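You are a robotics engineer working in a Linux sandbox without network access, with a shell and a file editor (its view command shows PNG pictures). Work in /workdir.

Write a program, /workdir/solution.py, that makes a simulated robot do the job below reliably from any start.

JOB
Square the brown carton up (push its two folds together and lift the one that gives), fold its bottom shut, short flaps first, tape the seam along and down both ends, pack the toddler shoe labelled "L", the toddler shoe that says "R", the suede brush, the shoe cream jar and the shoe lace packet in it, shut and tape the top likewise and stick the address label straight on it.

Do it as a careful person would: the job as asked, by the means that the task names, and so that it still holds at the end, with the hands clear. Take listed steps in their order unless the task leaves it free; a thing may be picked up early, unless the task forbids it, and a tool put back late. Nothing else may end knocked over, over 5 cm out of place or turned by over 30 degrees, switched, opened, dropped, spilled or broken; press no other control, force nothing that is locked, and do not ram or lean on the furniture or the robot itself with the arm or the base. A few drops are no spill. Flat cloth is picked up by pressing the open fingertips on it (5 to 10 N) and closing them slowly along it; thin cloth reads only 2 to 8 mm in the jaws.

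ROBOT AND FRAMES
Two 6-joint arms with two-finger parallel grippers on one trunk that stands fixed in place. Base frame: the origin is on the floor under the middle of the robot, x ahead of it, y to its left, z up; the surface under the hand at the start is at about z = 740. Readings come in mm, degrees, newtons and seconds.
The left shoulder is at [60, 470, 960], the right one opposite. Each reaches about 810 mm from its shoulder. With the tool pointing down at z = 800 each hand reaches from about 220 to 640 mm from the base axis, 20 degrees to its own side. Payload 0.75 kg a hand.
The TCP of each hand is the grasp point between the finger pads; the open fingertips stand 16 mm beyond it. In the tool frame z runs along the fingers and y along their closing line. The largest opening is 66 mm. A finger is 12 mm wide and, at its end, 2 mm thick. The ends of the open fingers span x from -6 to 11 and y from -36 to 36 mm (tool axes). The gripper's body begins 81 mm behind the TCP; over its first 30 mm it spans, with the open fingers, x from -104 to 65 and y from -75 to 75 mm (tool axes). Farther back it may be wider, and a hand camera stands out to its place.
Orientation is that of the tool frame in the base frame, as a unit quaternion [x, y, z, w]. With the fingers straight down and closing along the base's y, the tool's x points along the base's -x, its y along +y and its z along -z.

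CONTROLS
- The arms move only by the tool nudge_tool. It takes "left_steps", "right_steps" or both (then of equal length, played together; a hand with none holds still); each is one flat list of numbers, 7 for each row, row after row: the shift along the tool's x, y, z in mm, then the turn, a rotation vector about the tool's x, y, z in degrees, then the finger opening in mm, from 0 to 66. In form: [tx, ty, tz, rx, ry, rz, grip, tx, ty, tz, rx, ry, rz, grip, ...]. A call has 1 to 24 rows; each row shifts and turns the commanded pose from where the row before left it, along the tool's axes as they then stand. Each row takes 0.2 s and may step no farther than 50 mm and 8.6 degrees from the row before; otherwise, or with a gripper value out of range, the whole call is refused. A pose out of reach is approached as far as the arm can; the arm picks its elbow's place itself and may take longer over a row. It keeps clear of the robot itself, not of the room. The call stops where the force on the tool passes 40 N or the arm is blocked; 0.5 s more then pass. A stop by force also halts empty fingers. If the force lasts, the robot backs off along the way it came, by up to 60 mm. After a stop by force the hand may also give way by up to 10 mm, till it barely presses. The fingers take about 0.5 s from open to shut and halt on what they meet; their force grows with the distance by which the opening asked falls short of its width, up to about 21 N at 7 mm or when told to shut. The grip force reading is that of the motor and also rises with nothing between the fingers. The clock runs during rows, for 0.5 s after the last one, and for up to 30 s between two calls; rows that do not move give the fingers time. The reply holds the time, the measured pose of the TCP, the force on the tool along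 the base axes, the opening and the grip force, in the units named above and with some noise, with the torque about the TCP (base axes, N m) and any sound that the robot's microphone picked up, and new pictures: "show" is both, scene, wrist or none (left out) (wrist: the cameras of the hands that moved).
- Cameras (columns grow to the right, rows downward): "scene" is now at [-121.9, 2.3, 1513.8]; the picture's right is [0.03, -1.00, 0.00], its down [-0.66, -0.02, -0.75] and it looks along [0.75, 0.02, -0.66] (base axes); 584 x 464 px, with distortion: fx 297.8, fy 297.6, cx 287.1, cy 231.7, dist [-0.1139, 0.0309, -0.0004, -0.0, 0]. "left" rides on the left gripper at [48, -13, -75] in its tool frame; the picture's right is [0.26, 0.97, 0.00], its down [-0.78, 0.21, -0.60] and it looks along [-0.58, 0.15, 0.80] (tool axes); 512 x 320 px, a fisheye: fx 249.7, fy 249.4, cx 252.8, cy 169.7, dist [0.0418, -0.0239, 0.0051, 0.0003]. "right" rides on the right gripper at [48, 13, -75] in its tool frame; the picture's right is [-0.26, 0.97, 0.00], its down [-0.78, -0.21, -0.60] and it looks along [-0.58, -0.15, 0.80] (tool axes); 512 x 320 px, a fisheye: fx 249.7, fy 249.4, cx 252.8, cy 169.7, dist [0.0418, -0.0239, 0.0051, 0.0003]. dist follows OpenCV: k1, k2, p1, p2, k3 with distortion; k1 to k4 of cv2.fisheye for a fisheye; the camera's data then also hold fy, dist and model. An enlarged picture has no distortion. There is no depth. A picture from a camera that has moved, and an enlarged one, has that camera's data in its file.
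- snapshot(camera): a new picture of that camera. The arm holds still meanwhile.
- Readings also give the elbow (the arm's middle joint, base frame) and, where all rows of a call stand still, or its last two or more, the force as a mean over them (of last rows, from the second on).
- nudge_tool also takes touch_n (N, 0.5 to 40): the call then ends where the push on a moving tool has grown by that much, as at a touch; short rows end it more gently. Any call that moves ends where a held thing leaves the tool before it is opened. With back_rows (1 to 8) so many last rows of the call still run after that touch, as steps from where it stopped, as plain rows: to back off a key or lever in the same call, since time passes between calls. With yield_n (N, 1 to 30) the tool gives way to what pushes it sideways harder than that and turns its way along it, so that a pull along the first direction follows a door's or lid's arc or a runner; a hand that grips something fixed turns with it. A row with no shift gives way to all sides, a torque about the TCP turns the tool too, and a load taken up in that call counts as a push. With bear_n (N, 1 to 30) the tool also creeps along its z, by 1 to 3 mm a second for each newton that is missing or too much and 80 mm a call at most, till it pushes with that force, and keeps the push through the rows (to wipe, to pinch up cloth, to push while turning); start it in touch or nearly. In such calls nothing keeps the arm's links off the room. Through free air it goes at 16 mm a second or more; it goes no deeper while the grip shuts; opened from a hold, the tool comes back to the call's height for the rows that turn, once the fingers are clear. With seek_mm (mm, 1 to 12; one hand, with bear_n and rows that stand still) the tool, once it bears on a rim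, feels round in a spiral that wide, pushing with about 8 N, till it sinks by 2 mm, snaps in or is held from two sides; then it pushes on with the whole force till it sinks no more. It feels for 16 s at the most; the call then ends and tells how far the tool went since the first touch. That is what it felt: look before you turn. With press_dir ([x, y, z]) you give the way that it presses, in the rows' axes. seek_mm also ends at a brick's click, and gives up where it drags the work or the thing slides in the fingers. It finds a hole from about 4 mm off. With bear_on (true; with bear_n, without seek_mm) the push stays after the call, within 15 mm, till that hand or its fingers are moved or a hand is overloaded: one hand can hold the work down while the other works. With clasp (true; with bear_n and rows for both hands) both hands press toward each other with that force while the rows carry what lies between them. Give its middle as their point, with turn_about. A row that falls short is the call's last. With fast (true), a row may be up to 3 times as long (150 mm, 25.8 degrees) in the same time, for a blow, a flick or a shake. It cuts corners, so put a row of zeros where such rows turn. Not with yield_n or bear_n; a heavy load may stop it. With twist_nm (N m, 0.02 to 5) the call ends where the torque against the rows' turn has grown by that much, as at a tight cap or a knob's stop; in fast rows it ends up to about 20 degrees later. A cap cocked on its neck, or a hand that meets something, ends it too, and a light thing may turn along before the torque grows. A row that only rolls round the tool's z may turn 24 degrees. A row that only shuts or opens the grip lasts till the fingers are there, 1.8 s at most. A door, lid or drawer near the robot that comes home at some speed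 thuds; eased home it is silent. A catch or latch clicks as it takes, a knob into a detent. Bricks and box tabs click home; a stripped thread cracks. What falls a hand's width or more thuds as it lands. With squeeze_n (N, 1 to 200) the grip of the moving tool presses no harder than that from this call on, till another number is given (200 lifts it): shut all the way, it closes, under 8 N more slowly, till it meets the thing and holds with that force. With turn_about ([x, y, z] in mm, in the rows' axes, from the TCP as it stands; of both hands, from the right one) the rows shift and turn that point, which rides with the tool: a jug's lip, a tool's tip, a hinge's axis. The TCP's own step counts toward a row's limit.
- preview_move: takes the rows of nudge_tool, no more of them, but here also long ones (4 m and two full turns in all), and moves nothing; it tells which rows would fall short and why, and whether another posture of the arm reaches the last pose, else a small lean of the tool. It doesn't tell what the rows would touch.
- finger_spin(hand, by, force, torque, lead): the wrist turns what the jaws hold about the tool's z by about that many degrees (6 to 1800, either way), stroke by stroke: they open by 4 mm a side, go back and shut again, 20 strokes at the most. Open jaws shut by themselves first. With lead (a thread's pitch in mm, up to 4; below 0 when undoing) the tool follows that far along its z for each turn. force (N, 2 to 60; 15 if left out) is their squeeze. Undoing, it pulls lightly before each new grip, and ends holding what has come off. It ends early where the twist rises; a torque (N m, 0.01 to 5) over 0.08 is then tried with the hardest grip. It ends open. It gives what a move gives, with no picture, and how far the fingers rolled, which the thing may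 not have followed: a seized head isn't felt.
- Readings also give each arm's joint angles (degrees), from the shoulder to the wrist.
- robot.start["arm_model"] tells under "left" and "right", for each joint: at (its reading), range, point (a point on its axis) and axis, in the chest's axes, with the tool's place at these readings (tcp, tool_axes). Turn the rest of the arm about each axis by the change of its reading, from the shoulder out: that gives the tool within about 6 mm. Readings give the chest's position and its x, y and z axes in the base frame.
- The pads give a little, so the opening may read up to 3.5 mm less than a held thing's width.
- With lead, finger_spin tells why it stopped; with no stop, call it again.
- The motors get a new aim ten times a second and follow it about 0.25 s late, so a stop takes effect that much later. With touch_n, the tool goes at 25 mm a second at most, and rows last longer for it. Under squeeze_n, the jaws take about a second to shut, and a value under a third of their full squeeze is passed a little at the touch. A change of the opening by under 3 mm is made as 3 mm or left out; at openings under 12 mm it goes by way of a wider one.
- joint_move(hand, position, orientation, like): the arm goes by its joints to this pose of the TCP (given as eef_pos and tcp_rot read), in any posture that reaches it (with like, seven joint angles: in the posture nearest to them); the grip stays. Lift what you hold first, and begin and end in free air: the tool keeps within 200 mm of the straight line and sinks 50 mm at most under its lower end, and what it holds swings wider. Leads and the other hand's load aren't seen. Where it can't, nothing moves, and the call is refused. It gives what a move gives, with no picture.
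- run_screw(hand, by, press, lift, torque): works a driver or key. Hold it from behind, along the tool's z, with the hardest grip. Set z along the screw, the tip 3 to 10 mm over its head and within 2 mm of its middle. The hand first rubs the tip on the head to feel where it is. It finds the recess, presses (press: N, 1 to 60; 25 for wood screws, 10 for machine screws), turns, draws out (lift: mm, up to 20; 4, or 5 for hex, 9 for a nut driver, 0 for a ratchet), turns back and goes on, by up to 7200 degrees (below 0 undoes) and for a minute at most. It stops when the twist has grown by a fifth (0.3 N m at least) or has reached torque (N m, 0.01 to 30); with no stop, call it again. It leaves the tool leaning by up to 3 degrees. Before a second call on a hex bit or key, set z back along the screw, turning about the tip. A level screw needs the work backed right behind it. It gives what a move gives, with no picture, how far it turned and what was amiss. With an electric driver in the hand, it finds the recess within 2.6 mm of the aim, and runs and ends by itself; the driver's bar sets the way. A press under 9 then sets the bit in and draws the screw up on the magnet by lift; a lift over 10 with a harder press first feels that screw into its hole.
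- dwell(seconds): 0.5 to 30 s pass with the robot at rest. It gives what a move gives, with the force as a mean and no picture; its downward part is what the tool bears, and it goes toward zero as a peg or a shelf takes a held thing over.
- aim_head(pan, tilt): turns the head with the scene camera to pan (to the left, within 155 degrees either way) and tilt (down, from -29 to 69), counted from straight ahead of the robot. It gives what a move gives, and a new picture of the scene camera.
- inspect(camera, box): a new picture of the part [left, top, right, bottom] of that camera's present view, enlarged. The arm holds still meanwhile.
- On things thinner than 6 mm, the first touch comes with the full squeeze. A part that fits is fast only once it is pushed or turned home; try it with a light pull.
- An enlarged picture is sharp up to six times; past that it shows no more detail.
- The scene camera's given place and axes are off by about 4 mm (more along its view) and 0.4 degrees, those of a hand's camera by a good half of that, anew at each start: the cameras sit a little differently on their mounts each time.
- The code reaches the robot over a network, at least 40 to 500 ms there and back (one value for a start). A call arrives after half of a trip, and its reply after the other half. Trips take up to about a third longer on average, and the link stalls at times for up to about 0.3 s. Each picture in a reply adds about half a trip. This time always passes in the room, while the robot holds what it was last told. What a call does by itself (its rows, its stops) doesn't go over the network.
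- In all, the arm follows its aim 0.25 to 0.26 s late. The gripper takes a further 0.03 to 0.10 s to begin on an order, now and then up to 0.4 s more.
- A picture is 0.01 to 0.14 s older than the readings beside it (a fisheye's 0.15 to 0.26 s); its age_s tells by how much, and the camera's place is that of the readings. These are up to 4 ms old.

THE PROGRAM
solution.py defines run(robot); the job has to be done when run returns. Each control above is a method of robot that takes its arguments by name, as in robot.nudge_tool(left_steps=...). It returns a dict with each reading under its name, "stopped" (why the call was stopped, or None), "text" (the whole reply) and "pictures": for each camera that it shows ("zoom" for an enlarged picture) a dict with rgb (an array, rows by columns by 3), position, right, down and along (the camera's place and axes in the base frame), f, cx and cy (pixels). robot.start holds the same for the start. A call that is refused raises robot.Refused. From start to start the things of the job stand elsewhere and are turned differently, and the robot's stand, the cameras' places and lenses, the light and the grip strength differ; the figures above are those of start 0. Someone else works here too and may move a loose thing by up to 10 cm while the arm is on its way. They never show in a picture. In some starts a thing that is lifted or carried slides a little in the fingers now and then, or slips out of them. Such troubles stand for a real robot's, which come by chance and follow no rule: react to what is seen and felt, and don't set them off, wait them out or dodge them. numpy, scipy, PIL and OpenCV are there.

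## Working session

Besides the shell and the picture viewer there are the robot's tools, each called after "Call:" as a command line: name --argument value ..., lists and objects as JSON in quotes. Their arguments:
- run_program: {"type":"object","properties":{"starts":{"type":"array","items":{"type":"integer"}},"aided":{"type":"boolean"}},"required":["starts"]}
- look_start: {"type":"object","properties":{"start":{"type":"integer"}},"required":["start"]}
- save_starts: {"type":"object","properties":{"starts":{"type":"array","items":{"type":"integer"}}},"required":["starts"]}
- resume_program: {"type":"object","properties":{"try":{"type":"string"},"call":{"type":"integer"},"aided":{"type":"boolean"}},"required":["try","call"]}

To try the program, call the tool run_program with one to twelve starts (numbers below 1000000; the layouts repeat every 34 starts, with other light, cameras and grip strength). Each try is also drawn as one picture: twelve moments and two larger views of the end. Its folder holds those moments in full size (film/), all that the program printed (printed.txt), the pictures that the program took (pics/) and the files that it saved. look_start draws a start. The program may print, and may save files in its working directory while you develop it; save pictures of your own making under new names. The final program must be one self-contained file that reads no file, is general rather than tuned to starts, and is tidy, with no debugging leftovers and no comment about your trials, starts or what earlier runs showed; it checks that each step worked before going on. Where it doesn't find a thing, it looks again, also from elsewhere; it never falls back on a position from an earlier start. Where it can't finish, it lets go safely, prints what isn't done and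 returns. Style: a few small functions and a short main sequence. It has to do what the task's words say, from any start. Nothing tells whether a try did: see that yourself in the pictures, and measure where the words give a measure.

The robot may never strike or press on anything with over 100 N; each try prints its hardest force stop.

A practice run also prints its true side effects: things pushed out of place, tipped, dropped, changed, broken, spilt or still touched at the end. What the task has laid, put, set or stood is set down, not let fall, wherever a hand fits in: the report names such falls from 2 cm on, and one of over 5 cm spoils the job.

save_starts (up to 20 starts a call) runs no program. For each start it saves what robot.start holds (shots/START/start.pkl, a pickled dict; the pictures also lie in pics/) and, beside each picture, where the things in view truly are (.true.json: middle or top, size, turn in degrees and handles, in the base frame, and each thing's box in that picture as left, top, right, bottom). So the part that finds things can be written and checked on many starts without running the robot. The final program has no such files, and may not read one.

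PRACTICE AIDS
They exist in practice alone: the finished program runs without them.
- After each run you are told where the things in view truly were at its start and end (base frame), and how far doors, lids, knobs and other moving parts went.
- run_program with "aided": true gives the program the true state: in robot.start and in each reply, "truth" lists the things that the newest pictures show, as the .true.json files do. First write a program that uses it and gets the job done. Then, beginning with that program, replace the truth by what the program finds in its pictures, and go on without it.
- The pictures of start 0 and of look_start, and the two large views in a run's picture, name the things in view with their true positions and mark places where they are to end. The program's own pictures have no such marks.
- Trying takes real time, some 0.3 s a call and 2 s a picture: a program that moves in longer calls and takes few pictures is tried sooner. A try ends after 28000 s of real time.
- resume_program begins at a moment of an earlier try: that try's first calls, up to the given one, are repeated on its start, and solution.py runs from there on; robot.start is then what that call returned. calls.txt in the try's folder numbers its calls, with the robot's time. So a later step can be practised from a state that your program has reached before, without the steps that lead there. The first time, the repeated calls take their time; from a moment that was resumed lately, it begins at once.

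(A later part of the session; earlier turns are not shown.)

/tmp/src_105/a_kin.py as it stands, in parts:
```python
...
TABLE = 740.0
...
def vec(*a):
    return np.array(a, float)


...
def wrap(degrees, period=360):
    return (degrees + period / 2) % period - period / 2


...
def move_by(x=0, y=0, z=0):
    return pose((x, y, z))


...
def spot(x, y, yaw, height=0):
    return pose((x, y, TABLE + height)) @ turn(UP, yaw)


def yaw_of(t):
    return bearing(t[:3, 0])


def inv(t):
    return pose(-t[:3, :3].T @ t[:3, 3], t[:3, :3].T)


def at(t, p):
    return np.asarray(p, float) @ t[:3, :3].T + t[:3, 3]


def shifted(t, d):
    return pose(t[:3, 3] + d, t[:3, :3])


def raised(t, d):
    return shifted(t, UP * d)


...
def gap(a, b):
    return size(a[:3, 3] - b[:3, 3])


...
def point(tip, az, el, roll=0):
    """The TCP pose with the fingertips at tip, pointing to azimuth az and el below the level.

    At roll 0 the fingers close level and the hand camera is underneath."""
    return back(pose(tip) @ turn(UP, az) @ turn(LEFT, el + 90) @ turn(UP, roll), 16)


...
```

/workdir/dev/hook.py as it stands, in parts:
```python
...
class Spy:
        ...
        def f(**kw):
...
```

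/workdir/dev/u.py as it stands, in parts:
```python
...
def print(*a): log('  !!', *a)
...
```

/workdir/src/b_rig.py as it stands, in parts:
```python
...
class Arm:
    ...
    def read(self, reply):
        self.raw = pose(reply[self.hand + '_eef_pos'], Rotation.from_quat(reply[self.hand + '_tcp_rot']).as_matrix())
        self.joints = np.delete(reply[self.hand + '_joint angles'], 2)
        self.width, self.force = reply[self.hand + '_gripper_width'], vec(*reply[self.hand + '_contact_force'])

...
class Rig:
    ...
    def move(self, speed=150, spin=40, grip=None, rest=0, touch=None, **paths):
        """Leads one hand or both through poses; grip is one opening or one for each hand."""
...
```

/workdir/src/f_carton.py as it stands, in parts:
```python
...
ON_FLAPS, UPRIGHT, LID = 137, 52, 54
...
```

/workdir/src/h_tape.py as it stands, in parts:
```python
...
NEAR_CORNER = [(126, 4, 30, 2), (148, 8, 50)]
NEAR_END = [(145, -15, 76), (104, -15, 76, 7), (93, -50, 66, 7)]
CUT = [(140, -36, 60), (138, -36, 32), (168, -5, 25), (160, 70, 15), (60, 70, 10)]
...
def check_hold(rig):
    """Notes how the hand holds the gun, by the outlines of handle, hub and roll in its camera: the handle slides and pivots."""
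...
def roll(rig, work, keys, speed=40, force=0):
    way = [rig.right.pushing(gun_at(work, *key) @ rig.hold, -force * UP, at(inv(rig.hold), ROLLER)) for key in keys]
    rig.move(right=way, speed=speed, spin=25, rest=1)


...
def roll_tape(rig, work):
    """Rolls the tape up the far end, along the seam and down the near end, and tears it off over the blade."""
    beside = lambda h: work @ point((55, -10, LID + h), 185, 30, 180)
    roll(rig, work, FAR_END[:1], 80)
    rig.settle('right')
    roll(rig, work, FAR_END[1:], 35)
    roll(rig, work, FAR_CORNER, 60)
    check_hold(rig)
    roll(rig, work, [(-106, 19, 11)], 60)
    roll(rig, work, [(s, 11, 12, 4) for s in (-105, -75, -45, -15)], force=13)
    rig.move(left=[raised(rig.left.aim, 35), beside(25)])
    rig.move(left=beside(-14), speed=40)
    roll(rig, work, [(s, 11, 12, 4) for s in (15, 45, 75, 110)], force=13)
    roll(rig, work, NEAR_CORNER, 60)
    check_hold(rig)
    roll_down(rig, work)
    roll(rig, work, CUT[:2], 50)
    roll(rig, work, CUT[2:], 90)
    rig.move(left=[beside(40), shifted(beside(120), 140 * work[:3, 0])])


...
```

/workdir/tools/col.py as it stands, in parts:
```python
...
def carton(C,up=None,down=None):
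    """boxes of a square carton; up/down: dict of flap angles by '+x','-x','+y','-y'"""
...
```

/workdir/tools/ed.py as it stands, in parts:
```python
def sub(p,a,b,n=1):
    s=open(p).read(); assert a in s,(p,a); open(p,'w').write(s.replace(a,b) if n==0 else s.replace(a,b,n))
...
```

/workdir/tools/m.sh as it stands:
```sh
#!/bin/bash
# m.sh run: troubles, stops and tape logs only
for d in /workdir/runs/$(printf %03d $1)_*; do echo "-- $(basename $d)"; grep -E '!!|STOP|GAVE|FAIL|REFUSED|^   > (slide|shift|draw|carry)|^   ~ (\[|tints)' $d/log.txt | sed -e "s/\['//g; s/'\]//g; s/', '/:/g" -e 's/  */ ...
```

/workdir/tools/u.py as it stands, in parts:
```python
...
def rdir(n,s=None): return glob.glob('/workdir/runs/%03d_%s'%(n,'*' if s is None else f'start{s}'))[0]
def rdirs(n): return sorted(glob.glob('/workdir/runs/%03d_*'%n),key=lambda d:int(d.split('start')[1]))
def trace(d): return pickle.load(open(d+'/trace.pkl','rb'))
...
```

```bash
cd /workdir && cat > /tmp/lat.py <<'E'
"""true gun centre in the true carton frame at each hold check vs believed; true carton pose vs believed"""
exec(open('/workdir/tools/u.py').read())
for run in sys.argv[1:]:
  for d in (rdirs(int(run)) if '_' not in run else [rdir(*map(int,run.split('_')))]):
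    T=trace(d); out=[]
    for i,e in enumerate(T):
        if e.get('tag')=='check_hold' and e['r'].get('truth'):
            tr={t['name']:t for t in e['r']['truth']}; c=e['carton'][1]; W=c['place']@c['attitude']
            k=T[i-1]['at']
            if 'lift_gun' in k: out=[]; continue
            if 'brown carton' not in tr or 'red tape gun' not in tr: continue
            b=tr['brown carton']; P=spot(*b['centre'][:2],yaw_of(W)+wrap(b['yaw']+90-yaw_of(W),180),W[2,3]-TABLE)
            P=min((P@move_by(x) for x in (86.7,-86.7)),key=lambda p:gap(p,W)); D=inv(W)@P
            g=at(inv(P),tr['red tape gun']['centre']); h=at(inv(P),tr['red tape gun']['handles'][0])
            tip=g+(g-h)*142/92
            nr=at(D,(0,123.5,0)); fr=at(D,(0,-123.5,0))
            out.append('box n%3.0f f%3.0f s%3.0f'%(nr[0],fr[0],D[1,3])+' tip%4.0f'%tip[0]*('bring_gun_back' not in k))
            if 'bring_gun_back' in k: print(os.path.basename(d)[9:].rjust(5),'B' if W[2,3]>840 else 'T',' | '.join(out)); out=[]
E
python3 /tmp/lat.py 111 109
```

```text
  144 B box n  1 f -0 s  3 tip   3 | box n  1 f -0 s  3 tip  -7 | box n  1 f -0 s  3
 1019 B box n -1 f -1 s  2 tip   1 | box n -1 f -1 s  2 tip  -3 | box n-12 f  6 s-22
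 1019 B box n  0 f -1 s  9 tip  -3 | box n  2 f  0 s  8 tip  -3 | box n-13 f  7 s-18
 1019 B box n  0 f -1 s  2 tip   1 | box n  2 f  0 s  2 tip  -6 | box n-12 f  8 s-19
 1044 B box n -0 f  0 s  1 tip  -3 | box n -2 f -1 s  2 tip   2 | box n-13 f  5 s-18
 1044 B box n -3 f  3 s  7 tip  -3 | box n -1 f  5 s  7 tip  -2 | box n -9 f 10 s-13
 1056 B box n  3 f -0 s  1 tip  -2 | box n  3 f -0 s  1 tip  -2 | box n-12 f  7 s-24
 1056 B box n  2 f -2 s -0 tip  -0 | box n  4 f  0 s  1 tip  -3 | box n-10 f  8 s-22
 1056 B box n  2 f -0 s  0 tip  -2 | box n  2 f -0 s  0 tip  -0 | box n -9 f  6 s-24
  146 B box n  2 f -1 s  2 tip   3 | box n  2 f -1 s  2 tip  -0 | box n -7 f  3 s-12
  146 B box n  1 f -3 s  1 tip   3 | box n  1 f -3 s  1 tip   2 | box n -8 f  2 s-13
  146 B box n  1 f -2 s  2 tip   4 | box n  4 f  1 s  2 tip  -2 | box n -6 f  4 s-14
  146 T box n  1 f -0 s -2 tip   3 | box n  1 f -0 s -2 tip  -2 | box n  2 f  2 s-17
 1003 B box n -3 f -1 s  5 tip  -2 | box n -1 f  1 s  1 tip   1 | box n -9 f  6 s-18
 1003 B box n -2 f -3 s  4 tip  -1 | box n  1 f  0 s -1 tip   1 | box n -7 f  6 s-19
 1003 B box n -2 f -2 s  4 tip   1 | box n  3 f  2 s -0 tip  -0 | box n -9 f  7 s-18
 1019 B box n -1 f  1 s  2 tip  -2 | box n -1 f  1 s  2 tip  -4 | box n-10 f  6 s-15
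 1019 B box n -3 f  6 s 17 tip -10 | box n -3 f  6 s 17 tip  -1 | box n-13 f 13 s-15
 1019 B box n -0 f -3 s  2 tip  -0 | box n  2 f -1 s  3 tip  -7 | box n-13 f  6 s-18
 1019 T box n -1 f -1 s -2 tip   4 | box n -1 f -1 s -2 tip  -0 | box n  1 f  4 s-27
 1021 B box n  1 f -3 s  1 tip  -2 | box n  1 f -3 s  1 tip   7 | box n-11 f  3 s-18
 1021 B box n  1 f -1 s  1 tip   3 | box n  4 f  1 s  1 tip   4 | box n -9 f  6 s-18
 1021 B box n  2 f -2 s  1 tip   6 | box n  3 f -0 s  1 tip   5 | box n-11 f  7 s-20
 1050 B box n -1 f -1 s  3 tip  -5 | box n -2 f -2 s  2 tip   4 | box n -9 f -1 s-10
 1050 T box n -1 f -2 s -1 tip   5 | box n -1 f -2 s -1 tip  -2 | box n -1 f -3 s -7
 1051 B box n  4 f  1 s  1 tip   2 | box n  4 f  1 s  1 tip   1 | box n -4 f  5 s-11
 1051 T box n  2 f  2 s -3 tip   2 | box n  2 f  2 s -3 tip  -4 | box n  4 f  4 s-21
 1056 B box n  2 f  1 s  1 tip  -3 | box n  2 f  1 s  1 tip  -2 | box n -7 f  5 s-18
 1056 B box n  2 f  0 s  1 tip  -4 | box n  2 f  0 s  1 tip  -0 | box n -7 f  4 s-16
 1056 B box n  3 f -2 s -0 tip   2 | box n  4 f -1 s  0 tip  -3 | box n -7 f  5 s-18
 1056 T box n  0 f -0 s -4 tip   4 | box n  0 f -0 s -4 tip   1 | box n  3 f  2 s-23
```

```bash
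cd /workdir && python3 - <<'E'
exec(open('tools/ed.py').read())
p='src/h_tape.py'
sub(p,"""    \"\"\"Rolls the tape up the far end, along the seam and down the near end, and tears it off over the blade.\"\"\"
    beside = lambda h: work @ point((55, -10, LID + h), 185, 30, 180)
""","""    \"\"\"Rolls the tape up the far end, along the seam and down the near end, and tears it off over the blade.

    The left hand makes way for the roller, and then bears on the seam again so that the last push does not turn the carton.\"\"\"
    beside = lambda h, t=55, s=-10: work @ point((t, s, LID + h), 185, 30, 180)
""")
sub(p,"""    roll(rig, work, NEAR_CORNER, 60)
    check_hold(rig)
""","""    roll(rig, work, NEAR_CORNER, 60)
    rig.move(left=[beside(8), beside(8, 8, -45), beside(-14, 8, -45)], speed=60)
    check_hold(rig)
""")
sub(p,"rig.move(left=[beside(40), shifted(beside(120), 140 * work[:3, 0])])","rig.move(left=[raised(rig.left.aim, 50), beside(120, 195)])")
E
cat > dev/n6.py <<'E'
UNTIL = 'tape1'
def roll_down(rig, work, f=roll_down):
    global SHOW
    SHOW = True
    try: f(rig, work)
    finally: SHOW = False
def tape_on(rig, f=tape_on): f(rig); return True
E
cat > /tmp/lat2.py <<'E'
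"""true roller place in the true carton frame in roll_down"""
exec(open('/workdir/tools/u.py').read())
for run in sys.argv[1:]:
  for d in (rdirs(int(run)) if '_' not in run else [rdir(*map(int,run.split('_')))]):
    T=trace(d); out=[]
    for i,e in enumerate(T):
        if e.get('carton'): c=e['carton'][1]; W=c['place']@c['attitude']
        if 'roll_down' in e['at'] and e['r'].get('truth'):
            tr={t['name']:t for t in e['r']['truth']}
            b=tr['brown carton']; P=spot(*b['centre'][:2],yaw_of(W)+wrap(b['yaw']+90-yaw_of(W),180),W[2,3]-TABLE)
            P=min((P@move_by(x) for x in (86.7,-86.7)),key=lambda p:gap(p,W)); D=inv(W)@P
            G=tr['red tape gun']; g=at(inv(P),G['centre']); h=at(inv(P),G['handles'][0])
            tip=g+(g-h)*142/92; nr=at(D,(0,123.5,0))
            print(os.path.basename(d)[9:].rjust(5),'box n%3.0f s%3.0f yaw%3.0f'%(nr[0],D[1,3],yaw_of(D)),'tip t %4.0f'%tip[0],'gun yaw',wrap(G['yaw']-b['yaw']),'tilt',G['tilt'],e['r'].get('heard'),e['r']['right_gripper_width'],vec(*e['r']['left_contact_force']))
E
python3 tools/mk.py u.py,n6.py 111_1019 shut1
```

```text
111_start1019 call 147
```

Call:
resume_program --try "111_start1019" --call 147 --aided true

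```text
start 1019: the program ran to its end; ended at 382 s after 43 calls; force stops 0; side effects: none; picture: runs/112_start1019/film.png
truly, at the start (base frame, mm): brown carton middle [441.0, 100.0, 742.0], turned -90.0 degrees; toddler shoe middle [371.0, 385.0, 762.0], turned 0.0 degrees; brown carton inside top [396.0, 100.0, 828.0], turned -90.0 degrees; toddler shoe middle [371.0, 295.0, 762.0], turned 0.0 degrees; suede brush middle [554.0, 350.0, 754.0], turned -65.0 degrees; shoe cream jar middle [624.0, 152.0, 759.0], turned 173.0 degrees; shoe lace packet middle [670.0, 313.0, 751.0], turned 178.0 degrees; address label middle [511.0, -450.0, 815.0], turned -90.0 degrees; brown carton left wall middle [441.0, 135.0, 749.0], turned to 2.0 degrees (shut 90.0, open 0.0); brown carton left bottom flap middle [351.0, 135.0, 749.0], turned to 0.0 degrees (shut 90.0, open 0.0); brown carton back bottom flap middle [347.0, -70.0, 752.0], turned to 0.0 degrees (shut 90.0, open 0.0); brown carton left top flap middle [531.0, 135.0, 749.0], turned to 0.0 degrees (shut 90.0, open 0.0); brown carton front bottom flap middle [347.0, 100.0, 742.0], turned to 0.0 degrees (shut 90.0, open 0.0); brown carton back wall middle [441.0, -70.0, 752.0], turned to 178.0 degrees (shut 90.0, open 0.0); brown carton front top flap middle [535.0, 100.0, 742.0], turned to 0.0 degrees (shut 90.0, open 0.0); brown carton back top flap middle [535.0, -70.0, 752.0], turned to 0.0 degrees (shut 90.0, open 0.0)
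truly, at the end (base frame, mm): brown carton middle [357.0, -117.0, 876.0], turned -26.0 degrees; toddler shoe middle [431.0, 376.0, 762.0], turned 3.0 degrees; brown carton inside top [396.0, -39.0, 921.0], turned -26.0 degrees; toddler shoe middle [371.0, 295.0, 762.0], turned 0.0 degrees; suede brush middle [554.0, 350.0, 754.0], turned -65.0 degrees; shoe cream jar middle [624.0, 152.0, 759.0], turned 173.0 degrees; shoe lace packet middle [670.0, 313.0, 751.0], turned 178.0 degrees; address label middle [511.0, -450.0, 815.0], turned -90.0 degrees; brown carton right bottom flap middle [470.0, -74.0, 923.0], turned to 90.0 degrees (shut 90.0, open 0.0); brown carton right wall middle [508.0, -94.0, 876.0], turned to 87.7 degrees (shut 90.0, open 0.0); brown carton front bottom flap middle [376.0, -78.0, 927.0], turned to 90.2 degrees (shut 90.0, open 0.0); brown carton back bottom flap middle [421.0, -3.0, 927.0], turned to 90.3 degrees (shut 90.0, open 0.0); brown carton right top flap middle [508.0, -94.0, 787.0], turned to -0.0 degrees (shut 90.0, open 0.0); brown carton back wall middle [440.0, 36.0, 876.0], turned to 92.3 degrees (shut 90.0, open 0.0); brown carton left bottom flap middle [327.0, -7.0, 923.0], turned to 90.0 degrees (shut 90.0, open 0.0); brown carton front top flap middle [358.0, -116.0, 783.0], turned to 1.1 degrees (shut 90.0, open 0.0)
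truly, parts that move: brown carton left wall turns from 90 (shut) to 0 (open) degrees: 2 at the start, 2 to 92.1 on the way, 87.7 at the end; brown carton left bottom flap turns from 90 (shut) to 0 (open) degrees: 0 at the start, 0 to 120 on the way, 90 at the end; brown carton back bottom flap turns from 90 (shut) to 0 (open) degrees: 0 at the start, -2.5 to 90.3 on the way, 90.3 at the end; brown carton left top flap turns from 90 (shut) to 0 (open) degrees: 0 at the start, 0 to 0 on the way, 0 at the end; brown carton front bottom flap turns from 90 (shut) to 0 (open) degrees: 0 at the start, -1.8 to 90.3 on the way, 90.2 at the end; brown carton back wall turns from 90 (shut) to 0 (open) degrees: 178 at the start, 87.9 to 178 on the way, 92.3 at the end; brown carton front top flap turns from 90 (shut) to 0 (open) degrees: 0 at the start, -2.1 to 3 on the way, 1.1 at the end; brown carton back top flap turns from 90 (shut) to 0 (open) degrees: 0 at the start, -0.7 to 5.2 on the way, 1.6 at the end
```

```bash
cd /workdir && W=200 tools/m.sh 112; python3 /tmp/lat2.py 112; python3 /tmp/nt.py 112
```

```text
-- 112_start1019
 ~ [2 -5 -3 0] | | rr(25) | | [6 -4 -8 1] | | rrr | rrr | | [5 -3 -8 0] | | r | r | | S | [6 -2 -8 0]
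 T 52 50; T 56 59; T 46 43 41 38 33 29 25 20 13 6 16 25 33; T 26 25 25 26 27 27 29 30 38 36 36 31 30;
 1019 box n -1 s  2 yaw -0 tip t   -1 gun yaw 1.0 tilt 90 None 21.8 [ 0.2  0.5 11.5]
 1019 box n -4 s-17 yaw  1 tip t   10 gun yaw 1.0 tilt 90 rip 21.8 [-1.2  1.2 11. ]
 1019 box n -8 s-22 yaw  2 tip t   14 gun yaw 0.0 tilt 91 rip 21.8 [-0.5  1.  11. ]
 1019 B  52 50 F32 t  6 s 113 h -17 a 75 w21.8 dq 0.87 ri | t  8 s 106 h -50 a 65 w21.8 dq 1.14 ri | 377 -26 62
```

```bash
cd /workdir && grep -H -E '^(NEAR_END|FAR_END|NEAR_CORNER)' /tmp/src_*/h_tape.py; for r in 080 081 083 088 090 092 095 097 100 101 103 105 107; do f=$(ls -d runs/${r}_* 2>/dev/null | head -1); [ -n "$f" ] && echo $r $(grep -h -E '^NEAR_END' $f/solution.py); done; python3 /tmp/lat.py 100 102 103 104 105 106 107 108 | cut -c1-110
```

```text
/tmp/src_082/h_tape.py:FAR_END = [(-146, -33, -8, 2), (-104, -21, -16, 5), (-76, 15, -24, 7)]
/tmp/src_082/h_tape.py:NEAR_CORNER = [(126, 4, 30, 2), (148, 8, 50)]
/tmp/src_082/h_tape.py:NEAR_END = [(145, -19, 76), (113, -19, 76, 7), (111, -24, 74, 7)]
/tmp/src_083/h_tape.py:FAR_END = [(-146, -38, -8, 2), (-104, -25, -16, 5), (-76, 14, -24, 7)]
/tmp/src_083/h_tape.py:NEAR_CORNER = [(126, 4, 30, 2), (148, 8, 50)]
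/tmp/src_083/h_tape.py:NEAR_END = [(145, -19, 76), (113, -19, 76, 7), (111, -24, 74, 7)]
/tmp/src_090/h_tape.py:FAR_END = [(-146, -38, -8, 2), (-104, -25, -16, 5), (-76, 14, -24, 7)]
/tmp/src_090/h_tape.py:NEAR_CORNER = [(126, 4, 30, 2), (148, 8, 50)]
/tmp/src_090/h_tape.py:NEAR_END = [(145, -19, 76), (113, -19, 76, 7), (111, -25, 74, 7), (111, -33, 70, 7)]
/tmp/src_091/h_tape.py:FAR_END = [(-146, -38, -8, 2), (-104, -25, -16, 5), (-76, 14, -24, 7)]
/tmp/src_091/h_tape.py:NEAR_CORNER = [(126, 4, 30, 2), (148, 8, 50)]
/tmp/src_091/h_tape.py:NEAR_END = [(145, -19, 76), (113, -19, 76, 7), (111, -25, 74, 7), (111, -33, 70, 7)]
/tmp/src_099/h_tape.py:FAR_END = [(-146, -38, -8, 2), (-104, -25, -16, 5), (-76, 14, -24, 7)]
/tmp/src_099/h_tape.py:NEAR_CORNER = [(126, 4, 30, 2), (148, 8, 50)]
/tmp/src_099/h_tape.py:NEAR_END = [(145, -19, 76), (113, -19, 76, 7), (111, -25, 74, 7), (111, -33, 70, 7)]
/tmp/src_105/h_tape.py:FAR_END = [(-146, -38, -8, 2), (-104, -25, -16, 5), (-76, 14, -24, 7)]
/tmp/src_105/h_tape.py:NEAR_CORNER = [(126, 4, 30, 2), (148, 8, 50)]
/tmp/src_105/h_tape.py:NEAR_END = [(145, -15, 76), (104, -15, 76, 7), (105, -46, 66, 7)]
/tmp/src_before_main/h_tape.py:FAR_END = [(-150, -13, -22), (-82, -13, -22), (-82, 9, -22)]
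/tmp/src_before_main/h_tape.py:NEAR_END = [(126, 4, 30), (148, 8, 50), (145, -14, 76), (110, -14, 76), (109, -26, 73), (108, -40, 70)]
080 NEAR_END = [(126, 4, 30), (148, 8, 50), (145, -14, 76), (110, -14, 76), (109, -26, 73), (108, -40, 70)]
081 NEAR_END = [(145, -14, 76), (110, -14, 76), (108, -40, 70)]
083 NEAR_END = [(145, -19, 76), (113, -19, 76, 7), (111, -24, 74, 7)]
088 NEAR_END = [(145, -19, 76), (113, -19, 76, 7), (111, -25, 74, 7), (111, -33, 70, 7)]
090 NEAR_END = [(145, -19, 76), (113, -19, 76, 7), (111, -25, 74, 7), (111, -33, 70, 7)]
092 NEAR_END = [(145, -19, 76), (113, -19, 76, 7), (111, -25, 74, 7), (111, -33, 70, 7)]
095
097
100 NEAR_END = [(145, -19, 76), (113, -19, 76, 7), (111, -25, 74, 7), (111, -33, 70, 7)]
101 NEAR_END = [(145, -19, 76), (113, -19, 76, 7), (111, -25, 74, 7), (111, -33, 70, 7)]
103 NEAR_END = [(145, -19, 76), (113, -19, 76, 7), (111, -25, 74, 7), (111, -33, 70, 7)]
105 NEAR_END = [(145, -15, 76), (104, -15, 76, 7), (105, -46, 66, 7)]
   96 B box n  0 f  0 s  1 tip  -3 | box n  0 f  0 s  1 tip  -1 | box n -5 f  3 s -7
   96 T box n  1 f -2 s -4 tip   5 | box n  1 f -2 s -4 tip  -4 | box n -1 f  1 s-13
  131 B box n -2 f -2 s  5 tip  -4 | box n -1 f -1 s  5 tip  -3 | box n -9 f  3 s -7
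  131 T box n -3 f -2 s -4 tip   1 | box n -3 f -2 s -4 tip  -3 | box n -1 f -1 s-14
```

```bash
cd /workdir && python3 - <<'E'
exec(open('tools/ed.py').read())
p='src/h_tape.py'
sub(p,"NEAR_END = [(145, -15, 76), (104, -15, 76, 7), (93, -50, 66, 7)]","NEAR_END = [(145, -15, 76), (104, -15, 76, 3), (96, -50, 66, 2)]")
sub(p,"beside(8, 8, -45), beside(-14, 8, -45)","beside(8, 3, -45), beside(-14, 3, -45)")
E
cat > dev/n7.py <<'E'
UNTIL = 'home'
def roll_down(rig, work, f=roll_down):
    global SHOW
    SHOW = True
    try: f(rig, work)
    finally: SHOW = False
E
python3 tools/mk.py u.py,n7.py
```

```text
(no output)
```

Call:
run_program --starts '[1021,1003,1025,1027,1029,1032]' --aided true

```text
start 1021: the program ran to its end; ended at 1038 s after 517 calls; force stops 0; side effects: none; picture: runs/113_start1021/film.png
truly, at the start (base frame, mm): brown carton middle [491.0, 50.0, 742.0], turned -90.0 degrees; toddler shoe middle [421.0, 335.0, 762.0], turned 0.0 degrees; brown carton inside top [446.0, 50.0, 828.0], turned -90.0 degrees; toddler shoe middle [442.0, 242.0, 762.0], turned -177.0 degrees; suede brush middle [556.0, 344.0, 754.0], turned 0.0 degrees; shoe cream jar middle [688.0, 317.0, 759.0], turned -165.0 degrees; shoe lace packet middle [557.0, 415.0, 751.0], turned 34.0 degrees; brown carton back bottom flap middle [397.0, -120.0, 752.0], turned to 0.0 degrees (shut 90.0, open 0.0); brown carton front bottom flap middle [397.0, 50.0, 742.0], turned to 0.0 degrees (shut 90.0, open 0.0); brown carton left bottom flap middle [401.0, 85.0, 749.0], turned to 0.0 degrees (shut 90.0, open 0.0); brown carton back wall middle [491.0, -120.0, 752.0], turned to 178.0 degrees (shut 90.0, open 0.0); brown carton left wall middle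 [491.0, 85.0, 749.0], turned to 2.0 degrees (shut 90.0, open 0.0); brown carton back top flap middle [585.0, -120.0, 752.0], turned to 0.0 degrees (shut 90.0, open 0.0); brown carton front top flap middle [585.0, 50.0, 742.0], turned to 0.0 degrees (shut 90.0, open 0.0); brown carton left top flap middle [581.0, 85.0, 749.0], turned to 0.0 degrees (shut 90.0, open 0.0); red tape gun middle [505.0, -348.0, 769.0], turned 5.0 degrees
truly, at the end (base frame, mm): brown carton middle [381.0, -113.0, 792.0], turned 149.0 degrees; suede brush middle [336.0, -58.0, 761.0], turned -25.0 degrees; shoe cream jar middle [378.0, -12.0, 766.0], turned 175.0 degrees; address label middle [405.0, -74.0, 845.0], turned -120.0 degrees; red tape gun middle [503.0, -344.0, 769.0], turned 5.0 degrees; label feeder middle [587.0, -500.0, 777.0], turned -90.0 degrees
truly, parts that move: brown carton back bottom flap turns from 90 (shut) to 0 (open) degrees: 0 at the start, -2.6 to 90.3 on the way, 90 at the end; brown carton front bottom flap turns from 90 (shut) to 0 (open) degrees: 0 at the start, -2 to 90.3 on the way, 90 at the end; brown carton left bottom flap turns from 90 (shut) to 0 (open) degrees: 0 at the start, 0 to 119.5 on the way, 89.7 at the end; brown carton back wall turns from 90 (shut) to 0 (open) degrees: 178 at the start, 88.4 to 178 on the way, 92.3 at the end; brown carton left wall turns from 90 (shut) to 0 (open) degrees: 2 at the start, 2 to 91.6 on the way, 87.7 at the end; brown carton back top flap turns from 90 (shut) to 0 (open) degrees: 0 at the start, -0.6 to 90.3 on the way, 90.2 at the end; brown carton front top flap turns from 90 (shut) to 0 (open) degrees: 0 at the start, -1.2 to 90.3 on the way, 90.2 at the end; brown carton left top flap turns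 from 90 (shut) to 0 (open) degrees: 0 at the start, 0 to 119.3 on the way, 90 at the end

start 1003: the program ran to its end; ended at 134 s after 76 calls; force stops 1, the hardest at 40 N; side effects: none; picture: runs/113_start1003/film.png
truly, at the start (base frame, mm): brown carton middle [487.0, 167.0, 742.0], turned -83.0 degrees; toddler shoe middle [472.0, 487.0, 762.0], turned -13.0 degrees; brown carton inside top [442.0, 161.0, 828.0], turned -83.0 degrees; toddler shoe middle [789.0, 498.0, 762.0], turned -165.0 degrees; suede brush middle [712.0, 224.0, 754.0], turned -114.0 degrees; shoe cream jar middle [647.0, 489.0, 759.0], turned 27.0 degrees; shoe lace packet middle [510.0, 348.0, 751.0], turned -4.0 degrees; address label middle [565.0, -377.0, 815.0], turned -82.0 degrees; brown carton left bottom flap middle [393.0, 191.0, 749.0], turned to 0.0 degrees (shut 90.0, open 0.0); brown carton left wall middle [482.0, 202.0, 749.0], turned to 2.0 degrees (shut 90.0, open 0.0); brown carton front bottom flap middle [393.0, 155.0, 742.0], turned to 0.0 degrees (shut 90.0, open 0.0); brown carton back bottom flap middle [415.0, -13.0, 752.0], turned to 0.0 degrees (shut 90.0, open 0.0); brown carton right bottom flap middle [423.0, -48.0, 745.0], turned to -0.0 degrees (shut 90.0, open 0.0); brown carton left top flap middle [571.0, 213.0, 749.0], turned to 0.0 degrees (shut 90.0, open 0.0); brown carton back wall middle [508.0, -1.0, 752.0], turned to 178.0 degrees (shut 90.0, open 0.0); brown carton front top flap middle [580.0, 179.0, 742.0], turned to 0.0 degrees (shut 90.0, open 0.0)
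truly, at the end (base frame, mm): brown carton middle [485.0, 234.0, 742.0], turned -84.0 degrees; toddler shoe middle [472.0, 487.0, 762.0], turned -13.0 degrees; brown carton inside top [441.0, 230.0, 828.0], turned -84.0 degrees; toddler shoe middle [789.0, 498.0, 762.0], turned -165.0 degrees; suede brush middle [712.0, 224.0, 754.0], turned -114.0 degrees; shoe cream jar middle [647.0, 489.0, 759.0], turned 27.0 degrees; shoe lace packet middle [508.0, 385.0, 751.0], turned 6.0 degrees; address label middle [565.0, -377.0, 815.0], turned -82.0 degrees; brown carton left bottom flap middle [391.0, 274.0, 791.0], turned to -0.1 degrees (shut 90.0, open 0.0); brown carton left wall middle [480.0, 283.0, 791.0], turned to 32.2 degrees (shut 90.0, open 0.0); brown carton front bottom flap middle [392.0, 225.0, 742.0], turned to 0.9 degrees (shut 90.0, open 0.0); label feeder middle [591.0, -373.0, 777.0], turned -82.0 degrees; brown carton left top flap middle [569.0, 293.0, 791.0], turned to 0.0 degrees (shut 90.0, open 0.0)
truly, parts that move: brown carton left bottom flap turns from 90 (shut) to 0 (open) degrees: 0 at the start, -0.1 to 0 on the way, -0.1 at the end; brown carton left wall turns from 90 (shut) to 0 (open) degrees: 2 at the start, 2 to 89.8 on the way, 32.2 at the end; brown carton front bottom flap turns from 90 (shut) to 0 (open) degrees: 0 at the start, 0 to 0.9 on the way, 0.9 at the end; brown carton back bottom flap turns from 90 (shut) to 0 (open) degrees: 0 at the start, 0 to 0.1 on the way, 0.1 at the end; brown carton right bottom flap turns from 90 (shut) to 0 (open) degrees: -0 at the start, -0 to 0.4 on the way, 0.4 at the end; brown carton left top flap turns from 90 (shut) to 0 (open) degrees: 0 at the start, 0 to 0 on the way, 0 at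 the end; brown carton back wall turns from 90 (shut) to 0 (open) degrees: 178 at the start, 90.2 to 178 on the way, 147.8 at the end; brown carton front top flap turns from 90 (shut) to 0 (open) degrees: 0 at the start, 0 to 0 on the way, 0 at the end

start 1025: the program ran to its end; ended at 877 s after 511 calls; force stops 0; side effects: shoe lace packet was let fall 2 cm into its place; picture: runs/113_start1025/film.png
truly, at the start (base frame, mm): toddler shoe middle [371.0, 485.0, 762.0], turned 0.0 degrees; brown carton inside top [396.0, 200.0, 828.0], turned -90.0 degrees; toddler shoe middle [508.0, 403.0, 762.0], turned 88.0 degrees; suede brush middle [619.0, 366.0, 754.0], turned -153.0 degrees; shoe cream jar middle [494.0, 570.0, 759.0], turned 88.0 degrees; shoe lace packet middle [649.0, 442.0, 751.0], turned -176.0 degrees; address label middle [511.0, -350.0, 815.0], turned -90.0 degrees; brown carton back bottom flap middle [347.0, 30.0, 752.0], turned to 0.0 degrees (shut 90.0, open 0.0); brown carton back wall middle [441.0, 30.0, 752.0], turned to 178.0 degrees (shut 90.0, open 0.0); brown carton front bottom flap middle [347.0, 200.0, 742.0], turned to 0.0 degrees (shut 90.0, open 0.0); brown carton left bottom flap middle [351.0, 235.0, 749.0], turned to 0.0 degrees (shut 90.0, open 0.0); brown carton left wall middle [441.0, 235.0, 749.0], turned to 2.0 degrees (shut 90.0, open 0.0); brown carton back top flap middle [535.0, 30.0, 752.0], turned to 0.0 degrees (shut 90.0, open 0.0); brown carton front top flap middle [535.0, 200.0, 742.0], turned to 0.0 degrees (shut 90.0, open 0.0); red tape gun middle [455.0, -198.0, 769.0], turned 5.0 degrees; brown carton left top flap middle [531.0, 235.0, 749.0], turned to 0.0 degrees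 (shut 90.0, open 0.0)
truly, at the end (base frame, mm): brown carton middle [376.0, -71.0, 792.0], turned 155.0 degrees; suede brush middle [323.0, -16.0, 761.0], turned -26.0 degrees; shoe lace packet middle [347.0, 26.0, 758.0], turned 153.0 degrees; address label middle [397.0, -29.0, 845.0], turned -114.0 degrees; label feeder middle [537.0, -350.0, 777.0], turned -90.0 degrees
truly, parts that move: brown carton back bottom flap turns from 90 (shut) to 0 (open) degrees: 0 at the start, -2.5 to 90.2 on the way, 90 at the end; brown carton back wall turns from 90 (shut) to 0 (open) degrees: 178 at the start, 88.5 to 178 on the way, 92.3 at the end; brown carton front bottom flap turns from 90 (shut) to 0 (open) degrees: 0 at the start, -1.9 to 90.3 on the way, 90 at the end; brown carton left bottom flap turns from 90 (shut) to 0 (open) degrees: 0 at the start, 0 to 115.6 on the way, 89.7 at the end; brown carton left wall turns from 90 (shut) to 0 (open) degrees: 2 at the start, 2 to 91.6 on the way, 87.7 at the end; brown carton back top flap turns from 90 (shut) to 0 (open) degrees: 0 at the start, -0.7 to 90.3 on the way, 90.2 at the end; brown carton front top flap turns from 90 (shut) to 0 (open) degrees: 0 at the start, -2.7 to 90.3 on the way, 90.2 at the end; brown carton left top flap turns from 90 (shut) to 0 (open) degrees: 0 at the start, 0 to 119.4 on the way, 90 at the end

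start 1027: the program ran to its end; ended at 877 s after 504 calls; force stops 0; side effects: none; picture: runs/113_start1027/film.png
truly, at the start (base frame, mm): toddler shoe middle [371.0, 485.0, 762.0], turned 0.0 degrees; brown carton inside top [396.0, 200.0, 828.0], turned -90.0 degrees; toddler shoe middle [330.0, 391.0, 762.0], turned -23.0 degrees; suede brush middle [506.0, 379.0, 754.0], turned -109.0 degrees; shoe cream jar middle [595.0, 498.0, 759.0], turned -172.0 degrees; shoe lace packet middle [680.0, 501.0, 751.0], turned -179.0 degrees; address label middle [511.0, -350.0, 815.0], turned -90.0 degrees; brown carton back bottom flap middle [347.0, 30.0, 752.0], turned to 0.0 degrees (shut 90.0, open 0.0); brown carton back wall middle [441.0, 30.0, 752.0], turned to 178.0 degrees (shut 90.0, open 0.0); brown carton back top flap middle [535.0, 30.0, 752.0], turned to 0.0 degrees (shut 90.0, open 0.0); brown carton front bottom flap middle [347.0, 200.0, 742.0], turned to 0.0 degrees (shut 90.0, open 0.0); brown carton left bottom flap middle [351.0, 235.0, 749.0], turned to 0.0 degrees (shut 90.0, open 0.0); brown carton left wall middle [441.0, 235.0, 749.0], turned to 2.0 degrees (shut 90.0, open 0.0); red tape gun middle [455.0, -198.0, 769.0], turned 5.0 degrees; brown carton left top flap middle [531.0, 235.0, 749.0], turned to 0.0 degrees (shut 90.0, open 0.0)
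truly, at the end (base frame, mm): brown carton middle [370.0, -67.0, 792.0], turned 155.0 degrees; suede brush middle [316.0, -11.0, 761.0], turned 154.0 degrees; shoe lace packet middle [339.0, 29.0, 758.0], turned 153.0 degrees; address label middle [405.0, -30.0, 845.0], turned -115.0 degrees; label feeder middle [537.0, -350.0, 777.0], turned -90.0 degrees
truly, parts that move: brown carton back bottom flap turns from 90 (shut) to 0 (open) degrees: 0 at the start, -2.6 to 90.3 on the way, 90 at the end; brown carton back wall turns from 90 (shut) to 0 (open) degrees: 178 at the start, 85.8 to 178 on the way, 92.3 at the end; brown carton back top flap turns from 90 (shut) to 0 (open) degrees: 0 at the start, 0 to 90.3 on the way, 90.1 at the end; brown carton front bottom flap turns from 90 (shut) to 0 (open) degrees: 0 at the start, -1.5 to 90.3 on the way, 90 at the end; brown carton left bottom flap turns from 90 (shut) to 0 (open) degrees: 0 at the start, 0 to 117.5 on the way, 89.7 at the end; brown carton left wall turns from 90 (shut) to 0 (open) degrees: 2 at the start, 2 to 94.2 on the way, 87.7 at the end; brown carton left top flap turns from 90 (shut) to 0 (open) degrees: 0 at the start, 0 to 117.7 on the way, 89.9 at the end; brown carton front top flap turns from 90 (shut) to 0 (open) degrees: 0 at the start, -2.9 to 90.3 on the way, 90.2 at the end

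start 1029: the program ran to its end; ended at 1018 s after 477 calls; force stops 0; side effects: none; picture: runs/113_start1029/film.png
truly, at the start (base frame, mm): brown carton middle [491.0, 150.0, 742.0], turned -90.0 degrees; toddler shoe middle [421.0, 435.0, 762.0], turned 0.0 degrees; brown carton inside top [446.0, 150.0, 828.0], turned -90.0 degrees; toddler shoe middle [421.0, 345.0, 762.0], turned 0.0 degrees; suede brush middle [604.0, 336.0, 754.0], turned 19.0 degrees; shoe cream jar middle [395.0, 525.0, 759.0], turned -80.0 degrees; shoe lace packet middle [614.0, 521.0, 751.0], turned -98.0 degrees; address label middle [561.0, -400.0, 815.0], turned -90.0 degrees; brown carton back bottom flap middle [397.0, -20.0, 752.0], turned to 0.0 degrees (shut 90.0, open 0.0); brown carton front bottom flap middle [397.0, 150.0, 742.0], turned to 0.0 degrees (shut 90.0, open 0.0); brown carton back wall middle [491.0, -20.0, 752.0], turned to 178.0 degrees (shut 90.0, open 0.0); brown carton left bottom flap middle [401.0, 185.0, 749.0], turned to 0.0 degrees (shut 90.0, open 0.0); brown carton left wall middle [491.0, 185.0, 749.0], turned to 2.0 degrees (shut 90.0, open 0.0); brown carton back top flap middle [585.0, -20.0, 752.0], turned to 0.0 degrees (shut 90.0, open 0.0); brown carton front top flap middle [585.0, 150.0, 742.0], turned to 0.0 degrees (shut 90.0, open 0.0); brown carton left top flap middle [581.0, 185.0, 749.0], turned to 0.0 degrees (shut 90.0, open 0.0)
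truly, at the end (base frame, mm): brown carton middle [383.0, -108.0, 792.0], turned 151.0 degrees; suede brush middle [334.0, -53.0, 761.0], turned 149.0 degrees; shoe lace packet middle [357.0, -7.0, 758.0], turned -28.0 degrees; address label middle [406.0, -67.0, 845.0], turned -118.0 degrees; label feeder middle [587.0, -400.0, 777.0], turned -90.0 degrees
truly, parts that move: brown carton back bottom flap turns from 90 (shut) to 0 (open) degrees: 0 at the start, -2.5 to 90.3 on the way, 90 at the end; brown carton front bottom flap turns from 90 (shut) to 0 (open) degrees: 0 at the start, -1.7 to 90.3 on the way, 90 at the end; brown carton back wall turns from 90 (shut) to 0 (open) degrees: 178 at the start, 86.9 to 178 on the way, 92.3 at the end; brown carton left bottom flap turns from 90 (shut) to 0 (open) degrees: 0 at the start, -0.2 to 115.6 on the way, 89.7 at the end; brown carton left wall turns from 90 (shut) to 0 (open) degrees: 2 at the start, 2 to 93.1 on the way, 87.7 at the end; brown carton back top flap turns from 90 (shut) to 0 (open) degrees: 0 at the start, -0.3 to 90.3 on the way, 90.1 at the end; brown carton front top flap turns from 90 (shut) to 0 (open) degrees: 0 at the start, -1.9 to 90.3 on the way, 90.2 at the end; brown carton left top flap turns from 90 (shut) to 0 (open) degrees: 0 at the start, 0 to 119 on the way, 89.9 at the end

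start 1032: the program ran to its end; ended at 993 s after 457 calls; force stops 1, the hardest at 40 N; side effects: none; picture: runs/113_start1032/film.png
truly, at the start (base frame, mm): brown carton middle [441.0, 100.0, 742.0], turned -90.0 degrees; toddler shoe middle [371.0, 385.0, 762.0], turned 0.0 degrees; brown carton inside top [396.0, 100.0, 828.0], turned -90.0 degrees; toddler shoe middle [669.0, 396.0, 762.0], turned -71.0 degrees; suede brush middle [504.0, 267.0, 754.0], turned -34.0 degrees; shoe cream jar middle [558.0, 453.0, 759.0], turned -73.0 degrees; shoe lace packet middle [606.0, 263.0, 751.0], turned -88.0 degrees; address label middle [511.0, -450.0, 815.0], turned -90.0 degrees; brown carton back bottom flap middle [347.0, -70.0, 752.0], turned to 0.0 degrees (shut 90.0, open 0.0); brown carton back wall middle [441.0, -70.0, 752.0], turned to 178.0 degrees (shut 90.0, open 0.0); brown carton front bottom flap middle [347.0, 100.0, 742.0], turned to 0.0 degrees (shut 90.0, open 0.0); brown carton left bottom flap middle [351.0, 135.0, 749.0], turned to 0.0 degrees (shut 90.0, open 0.0); brown carton left wall middle [441.0, 135.0, 749.0], turned to 2.0 degrees (shut 90.0, open 0.0); brown carton back top flap middle [535.0, -70.0, 752.0], turned to 0.0 degrees (shut 90.0, open 0.0); brown carton front top flap middle [535.0, 100.0, 742.0], turned to 0.0 degrees (shut 90.0, open 0.0); brown carton left top flap middle [531.0, 135.0, 749.0], turned to 0.0 degrees (shut 90.0, open 0.0)
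truly, at the end (base frame, mm): brown carton middle [390.0, -114.0, 792.0], turned 152.0 degrees; suede brush middle [342.0, -56.0, 764.0], turned -23.0 degrees; shoe lace packet middle [369.0, -16.0, 758.0], turned 154.0 degrees; address label middle [400.0, -67.0, 845.0], turned -117.0 degrees; label feeder middle [537.0, -450.0, 777.0], turned -90.0 degrees; red tape gun middle [457.0, -299.0, 769.0], turned 4.0 degrees
truly, parts that move: brown carton back bottom flap turns from 90 (shut) to 0 (open) degrees: 0 at the start, -3.3 to 90.3 on the way, 90 at the end; brown carton back wall turns from 90 (shut) to 0 (open) degrees: 178 at the start, 85.2 to 178 on the way, 92.3 at the end; brown carton front bottom flap turns from 90 (shut) to 0 (open) degrees: 0 at the start, -1.6 to 90.3 on the way, 90 at the end; brown carton left bottom flap turns from 90 (shut) to 0 (open) degrees: 0 at the start, 0 to 117 on the way, 89.7 at the end; brown carton left wall turns from 90 (shut) to 0 (open) degrees: 2 at the start, 2 to 94.8 on the way, 87.7 at the end; brown carton back top flap turns from 90 (shut) to 0 (open) degrees: 0 at the start, -1.3 to 90.3 on the way, 90.1 at the end; brown carton front top flap turns from 90 (shut) to 0 (open) degrees: 0 at the start, -1.3 to 90.3 on the way, 90.2 at the end; brown carton left top flap turns from 90 (shut) to 0 (open) degrees: 0 at the start, 0 to 119.8 on the way, 89.9 at the end
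```

```bash
cd /workdir && W=200 tools/m.sh 113 | sed -E 's/; T ([0-9-]+ ){12}[0-9-]+//g'; python3 /tmp/lat2.py 113 | cut -c1-66 | awk 'NR%3!=1' | paste - - | sed 's/  */ /g'; cut -c1-220 runs/113_start1003/log.txt | tail -22
```

```text
-- 113_start1003
 #56 STOP attempt:start_near_short:true_up:move stopped in row 7 (right hand): the force on the tool passed its limit at 40 N (the readings are from after the stop); the commanded pose is now the me
 !! start one short flap: stopped in row 7 (right hand): the force on the tool passed its limit at 40 N (the readings are from after the stop); the commanded pose is now the measured one
 !! start one short flap: the carton is not to be seen as it should be
 !! start one short flap: the carton is not to be seen as it should be
 !! start one short flap: the carton is not to be seen as it should be
 !! start one short flap: the carton is not to be seen as it should be
GAVE UP near
-- 113_start1021
slide_flat (491 50 0) (430 30 5);shift_gun (505 -345 5) (521 -305 -11);
 ~ [3 -4 -5 0] | | rr(24) | | [6 -4 -8 0] | | rrr | rrr | r | [4 0 -5 0] | | r | r | | S | [4 0 -6 0]
 T 53 50; T 37 38;carry;carry;draw_in jar;
 ~ [2 -3 -4 0] | | rr(24) | | [6 -3 -6 0] | | rrr | rrr | | [3 0 -3 0] | | r | r | | S | [5 0 1 0]
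 T 57 54; T 48 52;shift_gun (521 -303 -12) (505 -346 5);
-- 113_start1025
carry;
 ~ [0 -2 -2 0] | | rr(24) | | [2 -2 -5 1] | | rrr | rrr | r | [1 0 -4 0] | | r | r(23) | (23) | S | [2 0 -4 0]
 T 51 48; T 63 67;carry;carry;carry;
 ~ [0 -1 -2 0] | | rr(24) | | [3 -1 -3 1] | | rr | rrr | | [2 1 -4 0] | | r | r | | S | [3 0 -4 0]
 T 59 58; T 68 67;
-- 113_start1027
 !! start one short flap: the short flap has sprung open
 ~ [0 -2 0 0] | | rr(25) | | [4 -1 -1 2] | | rrr | rrr | | [5 -2 -1 0] | | r | r | | S | [5 0 2 0]
 T 50 47; T 68 70;carry;carry;carry;
 ~ [0 -1 0 1] | | rr(25) | | [4 0 0 2] | | rrr | rrr | | [5 -1 -1 0] | | r | rSr | | S | [5 1 3 0]
 T 59 56; T 68 73;
-- 113_start1029
slide_flat (490 151 0) (430 131 5);
 ~ [1 -1 -2 0] | | rr(24) | | [4 0 -4 2] | | rrr | rrr | | [2 0 -4 0] | | r | r | | S | [3 1 -4 0]
 T 49 47; T 67 68;carry;carry;
 ~ [2 -3 -3 0] | | rr(24) | | [4 -1 -3 2] | | rrr | rrr | | [3 0 -3 0] | | r | r | | S | [3 0 -3 0]
 T 54 50; T 72 69;
-- 113_start1032
 ~ [0 0 0 0] | | rr(25) | | [3 0 -3 1] | | rrr | rrr | | [3 0 -4 0] | | r | r | | S | [3 1 -3 0]
 T 55 51; T 48 51;carry;
 #273 STOP pack_one:set_down:jaws:move stopped in row 1 (left hand): the force on the tool passed its limit at 40 N (the readings are from after the stop); the commanded pose is now the mea
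 !! pack the third thing: stopped in row 1 (left hand): the force on the tool passed its limit at 40 N (the readings are from after the stop); the commanded pose is now the measured one
 ~ [0 -1 0 0] | | rr | | [2 -1 -3 0] | | rrr | rrr | | [2 0 -4 0] | | r | r | | S | [2 0 -3 0]
 T 74 70; T 56 59;
   n ['take_stock'] label (570 -373 9) new err [6.1 2.4 0.5]
== survey call 36 t 62.1 real 57 cpu 4
  !n ['look_closely'] gun (586 -208 -1) moved 24 err [-0.6  3.9  0.6]
== room call 38 t 65.2 real 60 cpu 4
   f ['lift_fold', 'unmoved'] a 0.81 (484 167 7) moved 0 err [-2.4  1.2  0. ]
  !f ['lift_fold', 'opened'] a 0.87 (488 177 7) moved 5 err [-1.8 74.8 -0.4] [0 0 0 0] sh -62.2
     T square Kb=0 Kw=91 Lb=-0 Lw=89 Rb=0 Rw=89 [488, 175, 742] y-81 t0 inside[444, 169, 828] y-81 tNone
== square call 52 t 95.1 real 85 cpu 5
   f ['true_up', 'look_at_carton'] a 0.87 (488 174 8) moved 8 err [ 0.8  1.8 -0.8] [0 0 0 0] sh -1.5
   f ['true_up', 'look_at_carton'] a 0.76 (488 176 8) moved 1 err [ 0.5  1.8 -0.8] [0 0 0 0] sh -0.4
   #56 STOP ['attempt', 'start_near_short', 'true_up', 'move'] stopped in row 7 (right hand): the force on the tool passed its limit at 40 N (the readings are from after the stop); the commanded pose is now the me
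  !! Trouble while trying to start one short flap: stopped in row 7 (right hand): the force on the tool passed its limit at 40 N (the readings are from after the stop); the commanded pose is now the measured one
  !f ['_run_code', 'look_at_carton'] a 0.24 (400 136 -28) moved 96 err [-94.4 -98.4 -33.7] [0 0 0 0] sh 6.7
  !! Trouble while trying to start one short flap: the carton is not to be seen as it should be
  !f ['_run_code', 'look_at_carton'] a 0.25 (401 135 -27) moved 95 err [-93.5 -98.  -33. ] [0 0 0 0] sh 6.2
  !! Trouble while trying to start one short flap: the carton is not to be seen as it should be
  !f ['_run_code', 'look_at_carton'] a 0.23 (402 135 -27) moved 95 err [-92.8 -98.7 -32.5] [0 0 0 0] sh 6.2
  !! Trouble while trying to start one short flap: the carton is not to be seen as it should be
  !f ['_run_code', 'look_at_carton'] a 0.24 (399 133 -25) moved 98 err [ -95.7 -101.7  -30.6] [0 0 0 0] sh 7.1
  !! Trouble while trying to start one short flap: the carton is not to be seen as it should be
GAVE UP near
== end call 76 t 134.0 real 126 cpu 15Traceback (most recent call last):
  File "/tmp/lat2.py", line 7, in <module>
    if e.get('carton'): c=e['carton'][1]; W=c['place']@c['attitude']
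                                                       ~^^^^^^^^^^^^
KeyError: 'attitude'
```

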